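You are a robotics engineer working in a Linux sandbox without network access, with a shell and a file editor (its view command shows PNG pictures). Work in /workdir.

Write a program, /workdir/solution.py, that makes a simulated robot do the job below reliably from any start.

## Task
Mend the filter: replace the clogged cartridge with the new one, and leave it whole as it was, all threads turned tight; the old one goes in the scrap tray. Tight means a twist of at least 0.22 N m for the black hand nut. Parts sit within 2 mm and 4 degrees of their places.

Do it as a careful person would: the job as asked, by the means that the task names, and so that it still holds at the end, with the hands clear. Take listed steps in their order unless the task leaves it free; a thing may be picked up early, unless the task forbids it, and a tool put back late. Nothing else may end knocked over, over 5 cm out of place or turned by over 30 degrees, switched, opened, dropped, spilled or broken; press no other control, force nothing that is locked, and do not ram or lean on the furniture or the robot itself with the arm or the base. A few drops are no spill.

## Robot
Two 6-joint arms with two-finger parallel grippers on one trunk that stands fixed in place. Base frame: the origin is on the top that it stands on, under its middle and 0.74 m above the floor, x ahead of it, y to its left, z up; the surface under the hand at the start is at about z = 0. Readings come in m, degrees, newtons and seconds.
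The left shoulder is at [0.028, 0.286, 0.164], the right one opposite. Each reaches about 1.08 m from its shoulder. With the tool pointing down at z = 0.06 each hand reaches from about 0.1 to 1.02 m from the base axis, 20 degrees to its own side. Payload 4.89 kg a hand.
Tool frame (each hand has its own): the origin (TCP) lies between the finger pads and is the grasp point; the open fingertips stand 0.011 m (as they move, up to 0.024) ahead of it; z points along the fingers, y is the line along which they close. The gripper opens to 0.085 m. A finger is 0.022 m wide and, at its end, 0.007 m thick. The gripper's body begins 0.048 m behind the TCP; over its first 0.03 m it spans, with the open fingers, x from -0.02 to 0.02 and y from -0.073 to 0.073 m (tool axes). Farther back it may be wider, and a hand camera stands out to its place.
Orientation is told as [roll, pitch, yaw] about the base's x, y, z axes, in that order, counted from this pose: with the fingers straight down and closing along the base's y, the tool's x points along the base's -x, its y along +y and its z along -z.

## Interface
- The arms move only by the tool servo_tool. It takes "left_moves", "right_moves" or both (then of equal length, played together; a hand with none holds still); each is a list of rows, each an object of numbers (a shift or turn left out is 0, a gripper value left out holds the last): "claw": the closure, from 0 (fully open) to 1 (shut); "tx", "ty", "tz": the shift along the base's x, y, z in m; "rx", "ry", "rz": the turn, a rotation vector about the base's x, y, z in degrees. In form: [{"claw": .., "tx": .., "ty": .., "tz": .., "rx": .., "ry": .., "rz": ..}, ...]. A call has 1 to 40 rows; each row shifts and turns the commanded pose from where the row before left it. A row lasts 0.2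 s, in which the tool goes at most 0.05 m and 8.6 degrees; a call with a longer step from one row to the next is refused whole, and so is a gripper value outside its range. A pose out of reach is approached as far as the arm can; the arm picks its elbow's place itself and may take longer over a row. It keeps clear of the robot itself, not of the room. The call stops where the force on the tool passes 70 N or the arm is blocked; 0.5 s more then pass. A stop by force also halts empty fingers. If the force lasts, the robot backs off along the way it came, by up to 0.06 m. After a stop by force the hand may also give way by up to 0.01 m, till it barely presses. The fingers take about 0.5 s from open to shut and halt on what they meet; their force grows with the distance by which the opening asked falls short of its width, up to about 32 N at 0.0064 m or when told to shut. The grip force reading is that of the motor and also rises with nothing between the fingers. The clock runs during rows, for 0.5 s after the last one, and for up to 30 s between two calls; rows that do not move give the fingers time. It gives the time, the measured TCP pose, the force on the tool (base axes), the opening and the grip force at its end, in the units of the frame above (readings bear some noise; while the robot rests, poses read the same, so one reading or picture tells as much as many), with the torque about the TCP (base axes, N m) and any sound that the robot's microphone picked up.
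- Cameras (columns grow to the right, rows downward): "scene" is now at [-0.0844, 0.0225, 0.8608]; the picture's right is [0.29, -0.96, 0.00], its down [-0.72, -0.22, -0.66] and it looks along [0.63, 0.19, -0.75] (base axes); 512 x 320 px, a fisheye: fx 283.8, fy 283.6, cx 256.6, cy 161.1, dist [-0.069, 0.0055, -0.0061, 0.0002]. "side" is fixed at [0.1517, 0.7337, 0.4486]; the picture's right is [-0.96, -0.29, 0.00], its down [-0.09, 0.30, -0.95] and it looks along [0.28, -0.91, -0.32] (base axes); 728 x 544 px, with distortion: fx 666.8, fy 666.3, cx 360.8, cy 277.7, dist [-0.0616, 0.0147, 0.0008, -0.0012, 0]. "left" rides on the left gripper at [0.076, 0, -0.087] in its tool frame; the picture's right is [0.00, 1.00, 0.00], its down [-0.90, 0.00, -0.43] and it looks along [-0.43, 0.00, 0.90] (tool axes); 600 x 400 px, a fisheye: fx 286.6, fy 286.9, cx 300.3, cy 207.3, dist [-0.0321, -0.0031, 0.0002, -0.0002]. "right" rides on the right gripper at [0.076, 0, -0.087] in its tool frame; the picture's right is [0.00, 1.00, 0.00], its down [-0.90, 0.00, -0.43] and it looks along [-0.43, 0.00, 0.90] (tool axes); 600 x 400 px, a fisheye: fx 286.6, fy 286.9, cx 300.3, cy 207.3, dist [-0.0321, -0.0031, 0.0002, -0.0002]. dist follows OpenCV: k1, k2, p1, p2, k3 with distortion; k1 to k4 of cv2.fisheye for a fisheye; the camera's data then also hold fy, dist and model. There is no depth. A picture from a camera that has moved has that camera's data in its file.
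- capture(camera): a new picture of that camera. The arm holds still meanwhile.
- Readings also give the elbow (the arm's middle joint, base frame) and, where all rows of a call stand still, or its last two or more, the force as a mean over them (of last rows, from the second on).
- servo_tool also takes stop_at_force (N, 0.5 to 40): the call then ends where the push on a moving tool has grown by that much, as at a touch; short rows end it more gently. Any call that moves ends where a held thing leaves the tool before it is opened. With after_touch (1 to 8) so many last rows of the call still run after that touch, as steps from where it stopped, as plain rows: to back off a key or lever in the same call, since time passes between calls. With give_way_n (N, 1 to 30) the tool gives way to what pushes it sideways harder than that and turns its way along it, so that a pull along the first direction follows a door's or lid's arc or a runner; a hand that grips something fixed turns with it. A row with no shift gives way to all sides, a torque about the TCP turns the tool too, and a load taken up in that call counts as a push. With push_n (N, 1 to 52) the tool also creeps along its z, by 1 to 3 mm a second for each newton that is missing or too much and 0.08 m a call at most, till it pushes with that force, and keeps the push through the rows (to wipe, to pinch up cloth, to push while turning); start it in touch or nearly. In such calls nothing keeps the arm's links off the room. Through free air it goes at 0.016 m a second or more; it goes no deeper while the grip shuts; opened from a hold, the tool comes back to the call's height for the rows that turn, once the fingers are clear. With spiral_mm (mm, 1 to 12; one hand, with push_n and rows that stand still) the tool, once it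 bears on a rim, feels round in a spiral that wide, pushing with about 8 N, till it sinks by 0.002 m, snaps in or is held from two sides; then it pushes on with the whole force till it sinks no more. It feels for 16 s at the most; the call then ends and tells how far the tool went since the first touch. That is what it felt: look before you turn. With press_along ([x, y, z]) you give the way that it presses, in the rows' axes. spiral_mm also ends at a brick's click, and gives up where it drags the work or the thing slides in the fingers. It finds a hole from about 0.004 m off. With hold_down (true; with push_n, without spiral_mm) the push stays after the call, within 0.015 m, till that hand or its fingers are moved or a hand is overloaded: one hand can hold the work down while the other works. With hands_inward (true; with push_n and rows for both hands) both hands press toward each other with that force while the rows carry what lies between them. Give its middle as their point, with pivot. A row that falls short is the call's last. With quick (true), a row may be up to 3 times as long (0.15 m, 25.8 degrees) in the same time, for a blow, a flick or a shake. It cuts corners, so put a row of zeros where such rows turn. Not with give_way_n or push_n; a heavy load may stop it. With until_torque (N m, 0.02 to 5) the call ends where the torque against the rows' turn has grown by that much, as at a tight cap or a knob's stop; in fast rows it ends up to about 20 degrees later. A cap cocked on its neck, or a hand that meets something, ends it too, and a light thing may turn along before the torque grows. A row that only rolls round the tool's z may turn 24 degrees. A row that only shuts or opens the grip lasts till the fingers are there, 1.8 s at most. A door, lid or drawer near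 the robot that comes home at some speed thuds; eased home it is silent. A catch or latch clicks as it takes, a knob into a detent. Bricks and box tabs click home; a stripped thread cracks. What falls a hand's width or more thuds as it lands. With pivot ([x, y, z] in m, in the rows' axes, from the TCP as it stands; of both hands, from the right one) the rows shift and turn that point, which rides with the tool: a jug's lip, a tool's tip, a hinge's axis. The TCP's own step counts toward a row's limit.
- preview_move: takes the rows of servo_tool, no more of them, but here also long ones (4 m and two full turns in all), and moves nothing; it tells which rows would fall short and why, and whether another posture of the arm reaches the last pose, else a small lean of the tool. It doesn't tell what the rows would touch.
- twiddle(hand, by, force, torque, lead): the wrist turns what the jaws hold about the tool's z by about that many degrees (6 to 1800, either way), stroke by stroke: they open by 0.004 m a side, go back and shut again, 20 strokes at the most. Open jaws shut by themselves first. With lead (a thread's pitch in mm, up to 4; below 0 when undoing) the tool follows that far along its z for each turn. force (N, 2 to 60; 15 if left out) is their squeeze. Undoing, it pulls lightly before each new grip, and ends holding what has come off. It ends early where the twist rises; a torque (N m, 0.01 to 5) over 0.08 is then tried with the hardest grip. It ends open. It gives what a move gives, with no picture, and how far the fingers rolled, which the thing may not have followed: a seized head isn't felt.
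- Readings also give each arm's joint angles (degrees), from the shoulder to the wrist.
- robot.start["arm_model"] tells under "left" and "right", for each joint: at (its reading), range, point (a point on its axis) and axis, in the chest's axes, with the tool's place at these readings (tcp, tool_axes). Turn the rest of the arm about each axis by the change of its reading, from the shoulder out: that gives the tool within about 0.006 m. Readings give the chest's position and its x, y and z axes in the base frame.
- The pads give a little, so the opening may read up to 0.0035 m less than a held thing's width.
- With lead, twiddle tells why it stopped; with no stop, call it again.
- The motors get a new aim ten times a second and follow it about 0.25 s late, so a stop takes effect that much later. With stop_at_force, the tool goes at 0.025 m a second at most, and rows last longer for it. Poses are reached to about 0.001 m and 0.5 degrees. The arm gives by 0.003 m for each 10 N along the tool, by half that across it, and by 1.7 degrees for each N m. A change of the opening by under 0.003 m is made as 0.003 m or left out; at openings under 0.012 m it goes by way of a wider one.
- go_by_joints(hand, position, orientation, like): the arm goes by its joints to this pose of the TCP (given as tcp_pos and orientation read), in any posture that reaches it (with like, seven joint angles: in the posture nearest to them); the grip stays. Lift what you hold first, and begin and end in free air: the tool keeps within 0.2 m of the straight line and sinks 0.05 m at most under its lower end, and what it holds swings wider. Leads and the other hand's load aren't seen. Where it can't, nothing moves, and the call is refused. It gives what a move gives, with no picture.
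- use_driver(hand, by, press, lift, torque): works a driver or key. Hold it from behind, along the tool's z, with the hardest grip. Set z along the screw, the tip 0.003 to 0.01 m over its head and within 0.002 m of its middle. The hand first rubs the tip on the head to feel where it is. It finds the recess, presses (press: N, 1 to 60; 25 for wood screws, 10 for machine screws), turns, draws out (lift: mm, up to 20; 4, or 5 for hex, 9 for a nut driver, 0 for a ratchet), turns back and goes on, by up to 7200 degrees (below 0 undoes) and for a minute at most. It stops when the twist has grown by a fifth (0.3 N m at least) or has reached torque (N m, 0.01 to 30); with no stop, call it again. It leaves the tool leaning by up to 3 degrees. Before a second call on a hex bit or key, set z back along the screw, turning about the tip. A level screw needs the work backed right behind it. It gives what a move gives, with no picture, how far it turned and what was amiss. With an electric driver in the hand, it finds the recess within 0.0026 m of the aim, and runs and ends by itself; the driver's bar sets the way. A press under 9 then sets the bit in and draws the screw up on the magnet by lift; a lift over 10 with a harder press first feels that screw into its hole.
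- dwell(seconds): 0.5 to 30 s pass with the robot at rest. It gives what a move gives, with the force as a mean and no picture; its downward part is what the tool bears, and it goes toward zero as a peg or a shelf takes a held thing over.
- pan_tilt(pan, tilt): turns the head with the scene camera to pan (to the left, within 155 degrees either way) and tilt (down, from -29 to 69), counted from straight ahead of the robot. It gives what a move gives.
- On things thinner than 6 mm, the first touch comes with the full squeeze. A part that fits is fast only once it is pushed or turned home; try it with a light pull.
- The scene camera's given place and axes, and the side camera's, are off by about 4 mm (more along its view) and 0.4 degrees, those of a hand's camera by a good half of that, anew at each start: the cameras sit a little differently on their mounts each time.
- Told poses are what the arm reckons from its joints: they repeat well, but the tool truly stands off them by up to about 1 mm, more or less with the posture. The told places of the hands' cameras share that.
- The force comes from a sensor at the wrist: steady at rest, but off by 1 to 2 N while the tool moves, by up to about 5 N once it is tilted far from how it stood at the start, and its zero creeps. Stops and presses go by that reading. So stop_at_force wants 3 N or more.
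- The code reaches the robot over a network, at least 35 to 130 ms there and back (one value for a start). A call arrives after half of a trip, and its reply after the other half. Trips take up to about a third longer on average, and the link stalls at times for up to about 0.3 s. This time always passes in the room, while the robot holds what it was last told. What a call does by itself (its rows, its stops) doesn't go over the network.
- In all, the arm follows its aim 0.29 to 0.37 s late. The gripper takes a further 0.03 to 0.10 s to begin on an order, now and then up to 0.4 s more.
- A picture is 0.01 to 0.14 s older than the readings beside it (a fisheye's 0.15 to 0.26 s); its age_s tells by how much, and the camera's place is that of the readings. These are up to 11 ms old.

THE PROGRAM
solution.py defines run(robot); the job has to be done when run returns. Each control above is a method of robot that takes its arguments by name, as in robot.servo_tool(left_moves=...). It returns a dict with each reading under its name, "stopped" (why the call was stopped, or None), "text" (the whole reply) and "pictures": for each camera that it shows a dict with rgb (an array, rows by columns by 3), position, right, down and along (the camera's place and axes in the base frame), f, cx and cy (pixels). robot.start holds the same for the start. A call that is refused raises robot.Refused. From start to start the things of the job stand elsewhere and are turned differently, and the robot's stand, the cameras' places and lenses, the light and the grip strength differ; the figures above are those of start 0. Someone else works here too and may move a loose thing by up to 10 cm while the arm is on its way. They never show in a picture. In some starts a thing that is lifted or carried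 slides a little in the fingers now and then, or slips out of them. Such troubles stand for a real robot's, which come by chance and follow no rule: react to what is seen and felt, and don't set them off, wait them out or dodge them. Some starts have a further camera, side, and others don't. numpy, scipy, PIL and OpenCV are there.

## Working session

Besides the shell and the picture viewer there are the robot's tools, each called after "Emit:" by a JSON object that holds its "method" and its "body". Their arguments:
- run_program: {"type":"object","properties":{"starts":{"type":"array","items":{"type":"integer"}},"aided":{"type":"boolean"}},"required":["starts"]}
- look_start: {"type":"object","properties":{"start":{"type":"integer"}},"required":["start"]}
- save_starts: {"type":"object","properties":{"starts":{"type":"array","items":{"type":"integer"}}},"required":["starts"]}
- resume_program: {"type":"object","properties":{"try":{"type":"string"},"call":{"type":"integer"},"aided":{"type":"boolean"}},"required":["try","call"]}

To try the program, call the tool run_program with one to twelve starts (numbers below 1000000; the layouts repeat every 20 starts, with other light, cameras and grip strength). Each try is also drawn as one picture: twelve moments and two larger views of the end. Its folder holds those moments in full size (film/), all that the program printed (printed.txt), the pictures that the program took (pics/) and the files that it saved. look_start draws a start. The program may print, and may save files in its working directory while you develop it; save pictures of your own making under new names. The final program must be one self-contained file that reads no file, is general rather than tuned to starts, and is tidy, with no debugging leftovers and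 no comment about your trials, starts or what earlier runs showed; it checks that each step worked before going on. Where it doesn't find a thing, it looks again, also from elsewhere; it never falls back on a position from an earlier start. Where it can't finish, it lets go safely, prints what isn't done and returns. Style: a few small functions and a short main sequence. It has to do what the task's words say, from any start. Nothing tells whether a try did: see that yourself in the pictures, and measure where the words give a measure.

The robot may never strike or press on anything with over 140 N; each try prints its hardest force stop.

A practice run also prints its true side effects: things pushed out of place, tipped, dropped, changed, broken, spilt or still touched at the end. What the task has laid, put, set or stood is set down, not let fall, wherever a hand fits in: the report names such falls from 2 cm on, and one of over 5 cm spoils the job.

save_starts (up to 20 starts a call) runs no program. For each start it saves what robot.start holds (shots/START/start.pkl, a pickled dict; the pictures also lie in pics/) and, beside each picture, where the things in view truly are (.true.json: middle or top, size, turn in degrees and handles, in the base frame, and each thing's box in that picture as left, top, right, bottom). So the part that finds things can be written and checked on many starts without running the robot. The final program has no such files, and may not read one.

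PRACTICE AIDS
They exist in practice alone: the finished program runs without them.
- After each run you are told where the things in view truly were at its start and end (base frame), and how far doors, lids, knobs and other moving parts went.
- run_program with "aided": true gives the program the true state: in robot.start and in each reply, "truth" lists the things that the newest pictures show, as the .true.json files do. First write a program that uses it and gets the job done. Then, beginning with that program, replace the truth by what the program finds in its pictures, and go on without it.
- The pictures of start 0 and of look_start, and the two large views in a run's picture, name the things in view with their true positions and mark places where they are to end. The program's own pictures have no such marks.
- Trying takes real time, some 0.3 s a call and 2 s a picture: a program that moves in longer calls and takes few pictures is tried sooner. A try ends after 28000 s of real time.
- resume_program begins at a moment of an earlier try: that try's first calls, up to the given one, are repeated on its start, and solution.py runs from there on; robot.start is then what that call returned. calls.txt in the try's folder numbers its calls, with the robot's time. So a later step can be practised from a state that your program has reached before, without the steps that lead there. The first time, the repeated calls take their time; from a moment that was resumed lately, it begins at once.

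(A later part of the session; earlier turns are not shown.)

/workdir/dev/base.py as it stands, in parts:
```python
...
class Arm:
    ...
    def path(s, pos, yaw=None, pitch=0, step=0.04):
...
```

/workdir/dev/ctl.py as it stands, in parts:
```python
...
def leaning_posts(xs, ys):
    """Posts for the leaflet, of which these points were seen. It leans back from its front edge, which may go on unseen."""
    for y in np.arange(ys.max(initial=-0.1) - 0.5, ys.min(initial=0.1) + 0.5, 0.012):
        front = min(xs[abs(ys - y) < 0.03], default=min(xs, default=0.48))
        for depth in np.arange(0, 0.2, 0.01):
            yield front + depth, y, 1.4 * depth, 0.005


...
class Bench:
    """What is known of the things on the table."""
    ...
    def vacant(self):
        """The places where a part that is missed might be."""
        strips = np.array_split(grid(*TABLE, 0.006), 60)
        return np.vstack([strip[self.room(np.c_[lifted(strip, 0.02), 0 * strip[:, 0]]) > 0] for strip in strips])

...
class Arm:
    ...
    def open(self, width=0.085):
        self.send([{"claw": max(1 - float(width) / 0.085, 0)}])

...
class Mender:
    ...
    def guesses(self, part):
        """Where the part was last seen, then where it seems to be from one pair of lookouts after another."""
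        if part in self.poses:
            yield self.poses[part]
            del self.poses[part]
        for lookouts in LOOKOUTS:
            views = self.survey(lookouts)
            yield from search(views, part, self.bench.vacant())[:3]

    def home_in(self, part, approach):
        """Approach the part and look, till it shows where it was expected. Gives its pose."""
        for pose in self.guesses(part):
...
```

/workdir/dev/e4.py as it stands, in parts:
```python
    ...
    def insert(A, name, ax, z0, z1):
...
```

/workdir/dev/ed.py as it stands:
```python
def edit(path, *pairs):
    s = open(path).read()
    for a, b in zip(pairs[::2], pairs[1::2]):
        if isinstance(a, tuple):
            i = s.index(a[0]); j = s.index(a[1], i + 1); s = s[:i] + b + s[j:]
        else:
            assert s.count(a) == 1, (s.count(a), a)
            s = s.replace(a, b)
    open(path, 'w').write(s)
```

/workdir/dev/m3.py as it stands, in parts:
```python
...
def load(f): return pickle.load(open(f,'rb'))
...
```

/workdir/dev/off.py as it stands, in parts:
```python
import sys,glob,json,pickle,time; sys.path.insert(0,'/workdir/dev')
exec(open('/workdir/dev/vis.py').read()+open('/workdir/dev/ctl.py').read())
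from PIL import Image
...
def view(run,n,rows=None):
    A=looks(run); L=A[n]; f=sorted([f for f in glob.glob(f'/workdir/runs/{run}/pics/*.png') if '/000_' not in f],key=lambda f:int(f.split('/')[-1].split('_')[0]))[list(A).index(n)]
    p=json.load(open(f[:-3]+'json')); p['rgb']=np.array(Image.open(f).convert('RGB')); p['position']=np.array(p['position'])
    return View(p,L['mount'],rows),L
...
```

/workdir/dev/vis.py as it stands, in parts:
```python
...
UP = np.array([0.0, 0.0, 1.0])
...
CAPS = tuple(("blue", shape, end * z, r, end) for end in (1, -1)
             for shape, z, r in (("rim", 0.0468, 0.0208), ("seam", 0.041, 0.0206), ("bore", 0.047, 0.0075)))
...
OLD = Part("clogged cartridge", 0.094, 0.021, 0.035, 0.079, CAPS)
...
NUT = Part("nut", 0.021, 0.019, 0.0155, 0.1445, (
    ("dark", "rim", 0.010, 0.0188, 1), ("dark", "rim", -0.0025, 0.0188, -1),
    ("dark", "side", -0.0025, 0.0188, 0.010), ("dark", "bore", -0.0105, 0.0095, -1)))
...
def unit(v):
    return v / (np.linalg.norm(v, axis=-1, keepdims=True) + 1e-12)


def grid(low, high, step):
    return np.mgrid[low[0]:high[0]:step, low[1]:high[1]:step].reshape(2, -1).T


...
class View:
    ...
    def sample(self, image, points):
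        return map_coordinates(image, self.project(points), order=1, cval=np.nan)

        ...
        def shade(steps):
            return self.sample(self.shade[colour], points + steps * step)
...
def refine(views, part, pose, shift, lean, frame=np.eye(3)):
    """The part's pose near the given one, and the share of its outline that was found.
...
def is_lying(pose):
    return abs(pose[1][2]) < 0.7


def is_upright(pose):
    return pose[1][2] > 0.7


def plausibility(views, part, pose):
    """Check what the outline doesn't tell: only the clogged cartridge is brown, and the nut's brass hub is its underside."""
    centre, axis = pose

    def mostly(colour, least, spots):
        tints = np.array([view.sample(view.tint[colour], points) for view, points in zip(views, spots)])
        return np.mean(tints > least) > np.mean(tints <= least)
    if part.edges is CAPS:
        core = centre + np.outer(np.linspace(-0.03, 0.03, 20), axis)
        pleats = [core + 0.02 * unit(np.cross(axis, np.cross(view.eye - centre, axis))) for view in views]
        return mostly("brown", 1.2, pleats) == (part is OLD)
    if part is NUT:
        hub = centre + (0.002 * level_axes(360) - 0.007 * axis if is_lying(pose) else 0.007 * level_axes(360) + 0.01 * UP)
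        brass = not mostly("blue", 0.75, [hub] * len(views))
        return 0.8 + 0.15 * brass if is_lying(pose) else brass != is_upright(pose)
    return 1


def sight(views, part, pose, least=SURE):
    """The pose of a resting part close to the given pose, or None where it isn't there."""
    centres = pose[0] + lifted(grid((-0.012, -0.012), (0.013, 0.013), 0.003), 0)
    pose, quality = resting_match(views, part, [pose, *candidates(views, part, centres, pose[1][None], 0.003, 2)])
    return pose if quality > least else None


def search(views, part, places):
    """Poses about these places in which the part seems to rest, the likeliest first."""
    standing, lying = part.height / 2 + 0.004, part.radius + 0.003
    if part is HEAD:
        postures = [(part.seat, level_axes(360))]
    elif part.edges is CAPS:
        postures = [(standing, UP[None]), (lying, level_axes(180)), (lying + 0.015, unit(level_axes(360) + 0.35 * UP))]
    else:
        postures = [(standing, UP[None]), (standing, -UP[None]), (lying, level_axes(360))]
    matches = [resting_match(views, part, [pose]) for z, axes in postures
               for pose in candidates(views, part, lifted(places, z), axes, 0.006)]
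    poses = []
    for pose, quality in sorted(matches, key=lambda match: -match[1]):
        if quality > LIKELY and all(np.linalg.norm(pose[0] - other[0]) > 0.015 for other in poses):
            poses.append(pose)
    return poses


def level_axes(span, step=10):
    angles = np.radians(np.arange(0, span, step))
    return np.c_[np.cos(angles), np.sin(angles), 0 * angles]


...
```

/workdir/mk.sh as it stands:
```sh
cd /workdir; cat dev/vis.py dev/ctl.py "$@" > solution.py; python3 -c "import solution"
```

```bash
cd /workdir && cp dev/vis.py dev/vis_029.py && cp dev/ctl.py dev/ctl_029.py && python3 - <<'E'
import sys; sys.path.insert(0,'dev')
from ed import edit
edit('dev/vis.py',
 ("def plausibility(", "def sight("),
'''def plausibility(views, part, pose):
    """Check what the outline doesn't tell: only the clogged cartridge is brown, and the nut's brass hub is its underside."""
    (centre, axis), circle = pose, level_axes(360)
    hub = centre + (0.002 * circle - 0.007 * axis if is_lying(pose) else 0.007 * circle + 0.01 * UP)

    def mostly(measure, least):
        values = np.array([measure(view) for view in views])
        return np.mean(values > least) > np.mean(values <= least)

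    def brown_pleats(view):
        front = centre + 0.02 * unit(np.cross(axis, np.cross(view.eye - centre, axis)))
        return view.sample(view.tint["brown"], front + np.outer(np.linspace(-0.03, 0.03, 20), axis))

    def yellow_hub(view):
        return 1 - view.sample(view.tint["blue"], hub)

    def glinting_hub(view):
        return view.sample(view.shade["dark"], hub) / view.sample(view.shade["dark"], centre + 0.015 * circle + 0.005 * UP)
    if part.edges is CAPS:
        return mostly(brown_pleats, 1.2) == (part is OLD)
    if part is NUT and is_lying(pose):
        return (0.8 + 0.15 * mostly(yellow_hub, 0.25)) * (centre[2] > 0.6 * part.radius)
    return part is not NUT or (mostly(yellow_hub, 0.25) or mostly(glinting_hub, 1.3)) != is_upright(pose)


''',
'''def search(views, part, places):
    """Poses about these places in which the part seems to rest, the likeliest first."""
    standing, lying = part.height / 2 + 0.004, part.radius + 0.003
''','''def search(views, part, places, floor=0):
    """Poses about these places in which the part seems to rest, the likeliest first."""
    standing, lying = floor + part.height / 2 + 0.004, floor + part.radius + 0.003
''')
edit('dev/ctl.py',
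'''    for y in np.arange(ys.max(initial=-0.1) - 0.5, ys.min(initial=0.1) + 0.5, 0.012):
''','''    right, left = ys.min(initial=0.1), ys.max(initial=-0.1)
    for y in np.arange(min(right - 0.015, left - 0.5), max(left + 0.025, right + 0.5), 0.012):
''',
'''            yield from search(views, part, self.bench.vacant())[:3]
''','''            yield from search(views, part, self.bench.vacant())[:3]
            if not self.mounted and part.edges is CAPS:  # it may have landed on the filter's collar
                yield from search(views, part, grid(self.rod - 0.06, self.rod + 0.06, 0.006), 0.036)[:1]
''')
E
cat > dev/n3.py <<'E'
from off import *
rows=pickle.load(open('nut.pkl','rb')); bad=0
for r in rows:
    v,L=view(r[0],r[1]); t=L['truth']['black hand nut']; ax=UP*r[2]
    pose,share=refine([v],NUT,(np.array(t['centre']),ax),(.003,.003,.001),0)
    if not plausibility([v],NUT,pose): bad+=1; print(r)
print(bad,len(rows))
for n in (259,268,295,324): print(sight([view('029_start145',n)[0]],NUT,(np.array([.3198,-.2395,.011]),-UP)))
b=Bench()
for ns in ((132,135),(177,180),(262,265)): print(search([view('029_start145',n,245)[0] for n in ns],NUT,b.vacant())[:3])
rod=np.array([.264,.037])
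for ns in ((198,201),(204,207),(210,213),(216,219)):
    t=time.time(); print([(p[0]*1000,p[1]) for p in search([view('029_start143',n,245)[0] for n in ns],OLD,grid(rod-.06,rod+.06,.006),.036)],time.time()-t)
E
cd dev; python3 n3.py
```

```text
0 373
(array([ 0.3, -0.2,  0.0]), array([ 0.0,  0.0, -1.0]))
(array([ 0.3, -0.2,  0.0]), array([ 0.0,  0.0, -1.0]))
(array([ 0.3, -0.2,  0.0]), array([ 0.0,  0.0, -1.0]))
(array([ 0.3, -0.2,  0.0]), array([ 0.0,  0.0, -1.0]))
[(array([ 0.4, -0.0,  0.0]), array([ 0.0,  0.0, -1.0])), (array([ 0.4, -0.5,  0.0]), array([0.0, 0.0, 1.0])), (array([ 0.4, -0.4,  0.0]), array([-0.0,  1.0, -0.0]))]
[(array([ 0.4, -0.0,  0.0]), array([ 0.0,  0.0, -1.0])), (array([0.4, 0.0, 0.0]), array([0.0, 0.0, 1.0])), (array([ 0.4, -0.5,  0.0]), array([0.0, 0.0, 1.0]))]
[(array([ 0.3, -0.2,  0.0]), array([ 0.0,  0.0, -1.0])), (array([ 0.4, -0.4,  0.0]), array([0.0, 1.0, 0.0])), (array([ 0.4, -0.5,  0.0]), array([0.0, 0.0, 1.0]))]
[(array([271.8,  12.7,  86.9]), array([0.0, 0.0, 1.0]))] 1.713414192199707
[(array([271.8,  12.7,  85.7]), array([0.0, 0.0, 1.0]))] 1.6736481189727783
[] 1.7406675815582275
[(array([271.8,  12.5,  87.8]), array([0.0, 0.0, 1.0]))] 1.7656934261322021
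```

```bash
cd /workdir && sh mk.sh dev/hooks.py dev/drop.py && du -sh runs && df -h /workdir | tail -1
```

```text
3.5G	runs
/dev/vda        252G  4.9G   77G   7% /
```

Emit:
{"method": "run_program", "body": {"starts": [143,145,150,140,142,144,146,147,149], "aided": true}}

```text
start 143: the program ran to its end; ended at 448 s after 249 calls; force stops 0; side effects: filter old was dropped, not set down; picture: runs/030_start143/film.png
truly, at the start (base frame, m): water filter head middle [0.264, 0.037, 0.076], turned -87.0 degrees; new cartridge middle [0.32, 0.246, 0.057], turned -22.0 degrees; clear filter bell middle [0.264, 0.037, 0.083], turned -87.0 degrees; black hand nut middle [0.264, 0.037, 0.144], turned -87.0 degrees; clogged cartridge middle [0.264, 0.037, 0.079], turned -87.0 degrees; scrap tray top [0.323, -0.19, 0.003], turned -84.0 degrees; water filter leaflet middle [0.552, 0.1, 0.133], turned -93.0 degrees; scrap tray middle [0.323, -0.19, 0.015], turned -84.0 degrees
truly, at the end (base frame, m): water filter head middle [0.264, 0.037, 0.076], turned -86.0 degrees; new cartridge middle [0.32, 0.246, 0.057], turned -22.0 degrees; clear filter bell middle [0.379, -0.041, 0.051], turned -90.0 degrees; black hand nut middle [0.163, -0.062, 0.011], turned 116.0 degrees; clogged cartridge middle [0.271, 0.009, 0.087], turned -87.0 degrees; scrap tray top [0.323, -0.19, 0.003], turned -84.0 degrees; small green board middle [0.289, 0.258, 0.005], turned -103.0 degrees; water filter leaflet middle [0.552, 0.1, 0.133], turned -93.0 degrees
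DROP nut
Setback: the nut slipped out of the fingers.
DROP clogged cartridge
Setback: the clogged cartridge slipped out of the fingers.
CRASH TypeError('search() takes 3 positional arguments but 4 were given')

start 145: the program ran to its end; ended at 996 s after 624 calls; force stops 0; side effects: none; picture: runs/030_start145/film.png
truly, at the start (base frame, m): water filter head middle [0.332, 0.096, 0.076], turned -83.0 degrees; new cartridge middle [0.141, 0.197, 0.021], turned -12.0 degrees; clear filter bell middle [0.332, 0.096, 0.083], turned -83.0 degrees; black hand nut middle [0.332, 0.096, 0.144], turned -83.0 degrees; clogged cartridge middle [0.332, 0.096, 0.079], turned -83.0 degrees; scrap tray top [0.345, -0.083, 0.003], turned -95.0 degrees; water filter leaflet middle [0.608, 0.137, 0.133], turned -92.0 degrees; scrap tray middle [0.345, -0.083, 0.015], turned -95.0 degrees
truly, at the end (base frame, m): water filter head middle [0.332, 0.096, 0.076], turned -83.0 degrees; new cartridge middle [0.141, 0.197, 0.021], turned -12.0 degrees; clear filter bell middle [0.32, -0.239, 0.051], turned -93.0 degrees; black hand nut middle [0.325, -0.1, 0.015], turned -121.0 degrees; clogged cartridge middle [0.177, -0.121, 0.047], turned 148.0 degrees; scrap tray top [0.345, -0.083, 0.003], turned -95.0 degrees; tall coffee glass middle [0.485, -0.52, 0.066], turned -90.0 degrees; water filter leaflet middle [0.608, 0.137, 0.133], turned -92.0 degrees; glass holder middle [0.39, -0.497, 0.035], turned -90.0 degrees
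DROP nut
Setback: the nut slipped out of the fingers.
DROP bell
Setback: the bell slipped out of the fingers.
DROP clogged cartridge
Setback: the clogged cartridge slipped out of the fingers.
Setback: there is no place for the clogged cartridge.
Setback: there is no place for the clogged cartridge.
Setback: there is no place for the clogged cartridge.
Setback: there is no place for the clogged cartridge.
Setback: there is no place for the clogged cartridge.
Setback: there is no place for the clogged cartridge.
Setback: there is no place for the clogged cartridge.
Setback: there is no place for the clogged cartridge.
Setback: there is no place for the clogged cartridge.
Not done: put the clogged cartridge in the scrap tray; fit the new cartridge; put the bell back; screw the nut on; turn the nut tight; make sure that the clogged cartridge is still in the tray.

start 150: the program ran to its end; ended at 372 s after 202 calls; force stops 0; side effects: filter old was dropped, not set down; picture: runs/030_start150/film.png
truly, at the start (base frame, m): water filter head middle [0.395, 0.056, 0.076], turned -62.0 degrees; new cartridge middle [0.205, 0.255, 0.02], turned -91.0 degrees; clear filter bell middle [0.395, 0.056, 0.083], turned -62.0 degrees; black hand nut middle [0.395, 0.056, 0.144], turned -62.0 degrees; clogged cartridge middle [0.395, 0.056, 0.079], turned -62.0 degrees; scrap tray top [0.349, -0.196, 0.003], turned -102.0 degrees; scrap tray middle [0.349, -0.196, 0.015], turned -102.0 degrees; water filter leaflet middle [0.6, 0.156, 0.133], turned -88.0 degrees; small green board middle [0.365, 0.266, 0.005], turned -90.0 degrees
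truly, at the end (base frame, m): water filter head middle [0.395, 0.056, 0.076], turned -61.0 degrees; new cartridge middle [0.205, 0.255, 0.02], turned -91.0 degrees; clear filter bell middle [0.22, 0.059, 0.051], turned -59.0 degrees; black hand nut middle [0.26, -0.04, 0.011], turned -129.0 degrees; clogged cartridge middle [0.496, -0.068, 0.021], turned 12.0 degrees; scrap tray top [0.349, -0.198, 0.003], turned -103.0 degrees; water filter leaflet middle [0.6, 0.156, 0.133], turned -88.0 degrees; small green board middle [0.365, 0.266, 0.005], turned -90.0 degrees
DROP clogged cartridge
Setback: the clogged cartridge slipped out of the fingers.
CRASH TypeError('search() takes 3 positional arguments but 4 were given')

start 140: the program ran to its end; ended at 480 s after 250 calls; force stops 0; side effects: none; picture: runs/030_start140/film.png
truly, at the start (base frame, m): water filter head middle [0.34, -0.03, 0.076], turned -120.0 degrees; new cartridge middle [0.286, 0.186, 0.057], turned -109.0 degrees; clear filter bell middle [0.34, -0.03, 0.083], turned -120.0 degrees; black hand nut middle [0.34, -0.03, 0.144], turned -120.0 degrees; clogged cartridge middle [0.34, -0.03, 0.079], turned -120.0 degrees; scrap tray top [0.304, -0.216, 0.003], turned -91.0 degrees; water filter leaflet middle [0.565, 0.012, 0.133], turned -92.0 degrees; small green board middle [0.297, 0.189, 0.005], turned -97.0 degrees
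truly, at the end (base frame, m): water filter head middle [0.34, -0.03, 0.076], turned -120.0 degrees; new cartridge middle [0.286, 0.186, 0.057], turned -109.0 degrees; clear filter bell middle [0.34, -0.03, 0.083], turned -120.0 degrees; black hand nut middle [0.048, 0.314, 0.018], turned 112.0 degrees; clogged cartridge middle [0.34, -0.03, 0.079], turned -120.0 degrees; scrap tray top [0.304, -0.216, 0.003], turned -91.0 degrees
DROP nut
Setback: the nut slipped out of the fingers.
Setback: the nut is out of reach.
Setback: the nut is out of reach.
Setback: the nut is out of reach.
Setback: the nut is out of reach.
Setback: the nut is out of reach.
Setback: the nut is out of reach.
Setback: the nut is out of reach.
Setback: the nut is out of reach.
Setback: the nut is out of reach.
Not done: take the nut off; take the bell off; put the clogged cartridge in the scrap tray; fit the new cartridge; put the bell back; screw the nut on; turn the nut tight; make sure that the clogged cartridge is still in the tray.

start 142: the program ran to its end; ended at 994 s after 521 calls; force stops 0; side effects: none; picture: runs/030_start142/film.png
truly, at the start (base frame, m): water filter head middle [0.236, -0.066, 0.076], turned -61.0 degrees; new cartridge middle [0.373, 0.081, 0.057], turned 47.0 degrees; clear filter bell middle [0.236, -0.066, 0.083], turned -61.0 degrees; black hand nut middle [0.236, -0.066, 0.144], turned -61.0 degrees; clogged cartridge middle [0.236, -0.066, 0.079], turned -61.0 degrees; scrap tray top [0.371, -0.302, 0.003], turned -63.0 degrees; water filter leaflet middle [0.614, 0.093, 0.133], turned -94.0 degrees; tall coffee glass middle [0.485, -0.67, 0.066], turned -90.0 degrees; scrap tray middle [0.371, -0.302, 0.015],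 turned -63.0 degrees; glass holder middle [0.39, -0.647, 0.035], turned -90.0 degrees; white serving board middle [0.365, -0.65, 0.005], turned -90.0 degrees; small green board middle [0.34, 0.16, 0.005], turned -90.0 degrees
truly, at the end (base frame, m): water filter head middle [0.237, -0.066, 0.076], turned -61.0 degrees; new cartridge middle [0.237, -0.066, 0.079], turned 104.0 degrees; clear filter bell middle [0.236, -0.066, 0.083], turned 180.0 degrees; black hand nut middle [0.237, -0.066, 0.145], turned -173.0 degrees; clogged cartridge middle [0.37, -0.301, 0.051], turned -57.0 degrees; scrap tray top [0.371, -0.302, 0.003], turned -63.0 degrees; water filter leaflet middle [0.614, 0.093, 0.133], turned -94.0 degrees
DROP bell
Setback: the bell slipped out of the fingers.
DROP clogged cartridge
Setback: the clogged cartridge slipped out of the fingers.
DROP new cartridge
Setback: the new cartridge slipped out of the fingers.
Setback: the new cartridge is not on the filter.
DROP nut
Setback: the nut slipped out of the fingers.
The nut took a twist of 0.31 N m.
The filter is mended.

start 144: the program ran to its end; ended at 1312 s after 732 calls; force stops 0; side effects: filter old was dropped, not set down; picture: runs/030_start144/film.png
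truly, at the start (base frame, m): water filter head middle [0.208, -0.032, 0.076], turned -111.0 degrees; new cartridge middle [0.215, 0.195, 0.057], turned 139.0 degrees; clear filter bell middle [0.208, -0.032, 0.083], turned -111.0 degrees; black hand nut middle [0.208, -0.032, 0.144], turned -111.0 degrees; clogged cartridge middle [0.208, -0.032, 0.079], turned -111.0 degrees; scrap tray top [0.286, -0.22, 0.003], turned -103.0 degrees; water filter leaflet middle [0.551, 0.04, 0.133], turned -85.0 degrees
truly, at the end (base frame, m): 
DROP bell
Setback: the bell slipped out of the fingers.
DROP clogged cartridge
Setback: the clogged cartridge slipped out of the fingers.
Setback: the right hand fell short of its aim.
DROP new cartridge
Setback: the new cartridge slipped out of the fingers.
DROP nut
Setback: the nut slipped out of the fingers.
Setback: the nut has not yet shown that it is tight.
The nut took a twist of 0.33 N m.
The filter is mended.

start 146: the program ran to its end; ended at 341 s after 194 calls; force stops 0; side effects: filter old was dropped, not set down; picture: runs/030_start146/film.png
truly, at the start (base frame, m): water filter head middle [0.312, 0.042, 0.076], turned -126.0 degrees; new cartridge middle [0.314, 0.24, 0.057], turned -52.0 degrees; clear filter bell middle [0.312, 0.042, 0.083], turned -126.0 degrees; black hand nut middle [0.312, 0.042, 0.144], turned -126.0 degrees; clogged cartridge middle [0.312, 0.042, 0.079], turned -126.0 degrees; scrap tray top [0.351, -0.179, 0.003], turned -88.0 degrees; water filter leaflet middle [0.596, 0.123, 0.133], turned -82.0 degrees; scrap tray middle [0.351, -0.179, 0.015], turned -88.0 degrees; small green board middle [0.349, 0.256, 0.005], turned -77.0 degrees
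truly, at the end (base frame, m): water filter head middle [0.312, 0.042, 0.076], turned -125.0 degrees; new cartridge middle [0.314, 0.24, 0.057], turned -52.0 degrees; clear filter bell middle [0.179, 0.121, 0.051], turned -119.0 degrees; black hand nut middle [0.198, -0.081, 0.011], turned 143.0 degrees; clogged cartridge middle [0.495, -0.073, 0.021], turned -11.0 degrees; scrap tray top [0.351, -0.179, 0.003], turned -88.0 degrees; small green board middle [0.349, 0.256, 0.005], turned -77.0 degrees; water filter leaflet middle [0.596, 0.123, 0.133], turned -82.0 degrees
DROP clogged cartridge
Setback: the clogged cartridge slipped out of the fingers.
CRASH TypeError('search() takes 3 positional arguments but 4 were given')

start 147: the program ran to its end; ended at 882 s after 481 calls; force stops 0; side effects: none; picture: runs/030_start147/film.png
truly, at the start (base frame, m): water filter head middle [0.404, 0.003, 0.076], turned -107.0 degrees; new cartridge middle [0.39, 0.173, 0.057], turned 77.0 degrees; clear filter bell middle [0.404, 0.003, 0.083], turned -107.0 degrees; black hand nut middle [0.404, 0.003, 0.144], turned -107.0 degrees; clogged cartridge middle [0.404, 0.003, 0.079], turned -107.0 degrees; scrap tray top [0.338, -0.225, 0.003], turned -74.0 degrees; water filter leaflet middle [0.619, 0.046, 0.133], turned -88.0 degrees; scrap tray middle [0.338, -0.225, 0.015], turned -74.0 degrees; small green board middle [0.346, 0.213, 0.005], turned -97.0 degrees
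truly, at the end (base frame, m): 
DROP bell
Setback: the bell slipped out of the fingers.
DROP clogged cartridge
Setback: the clogged cartridge slipped out of the fingers.
DROP new cartridge
Setback: the new cartridge slipped out of the fingers.
The nut took a twist of 0.30 N m.
The filter is mended.

start 149: the program ran to its end; ended at 502 s after 265 calls; force stops 0; side effects: filter old was dropped, not set down; picture: runs/030_start149/film.png
truly, at the start (base frame, m): water filter head middle [0.244, 0.007, 0.076], turned -104.0 degrees; new cartridge middle [0.329, 0.186, 0.057], turned -146.0 degrees; clear filter bell middle [0.244, 0.007, 0.083], turned -104.0 degrees; black hand nut middle [0.244, 0.007, 0.144], turned -104.0 degrees; clogged cartridge middle [0.244, 0.007, 0.079], turned -104.0 degrees; scrap tray top [0.312, -0.2, 0.003], turned -100.0 degrees; water filter leaflet middle [0.558, 0.093, 0.133], turned -85.0 degrees; small green board middle [0.292, 0.229, 0.005], turned -88.0 degrees; tall coffee glass middle [0.435, -0.57, 0.066], turned -90.0 degrees
truly, at the end (base frame, m): water filter head middle [0.244, 0.007, 0.076], turned -104.0 degrees; new cartridge middle [0.329, 0.186, 0.057], turned -146.0 degrees; clear filter bell middle [0.381, 0.06, 0.051], turned -52.0 degrees; black hand nut middle [0.381, -0.06, 0.011], turned -115.0 degrees; clogged cartridge middle [0.253, -0.02, 0.087], turned -103.0 degrees; scrap tray top [0.312, -0.2, 0.003], turned -100.0 degrees; small green board middle [0.292, 0.229, 0.005], turned -88.0 degrees; water filter leaflet middle [0.558, 0.093, 0.133], turned -85.0 degrees
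DROP bell
Setback: the bell slipped out of the fingers.
DROP clogged cartridge
Setback: the clogged cartridge slipped out of the fingers.
CRASH TypeError('search() takes 3 positional arguments but 4 were given')
```

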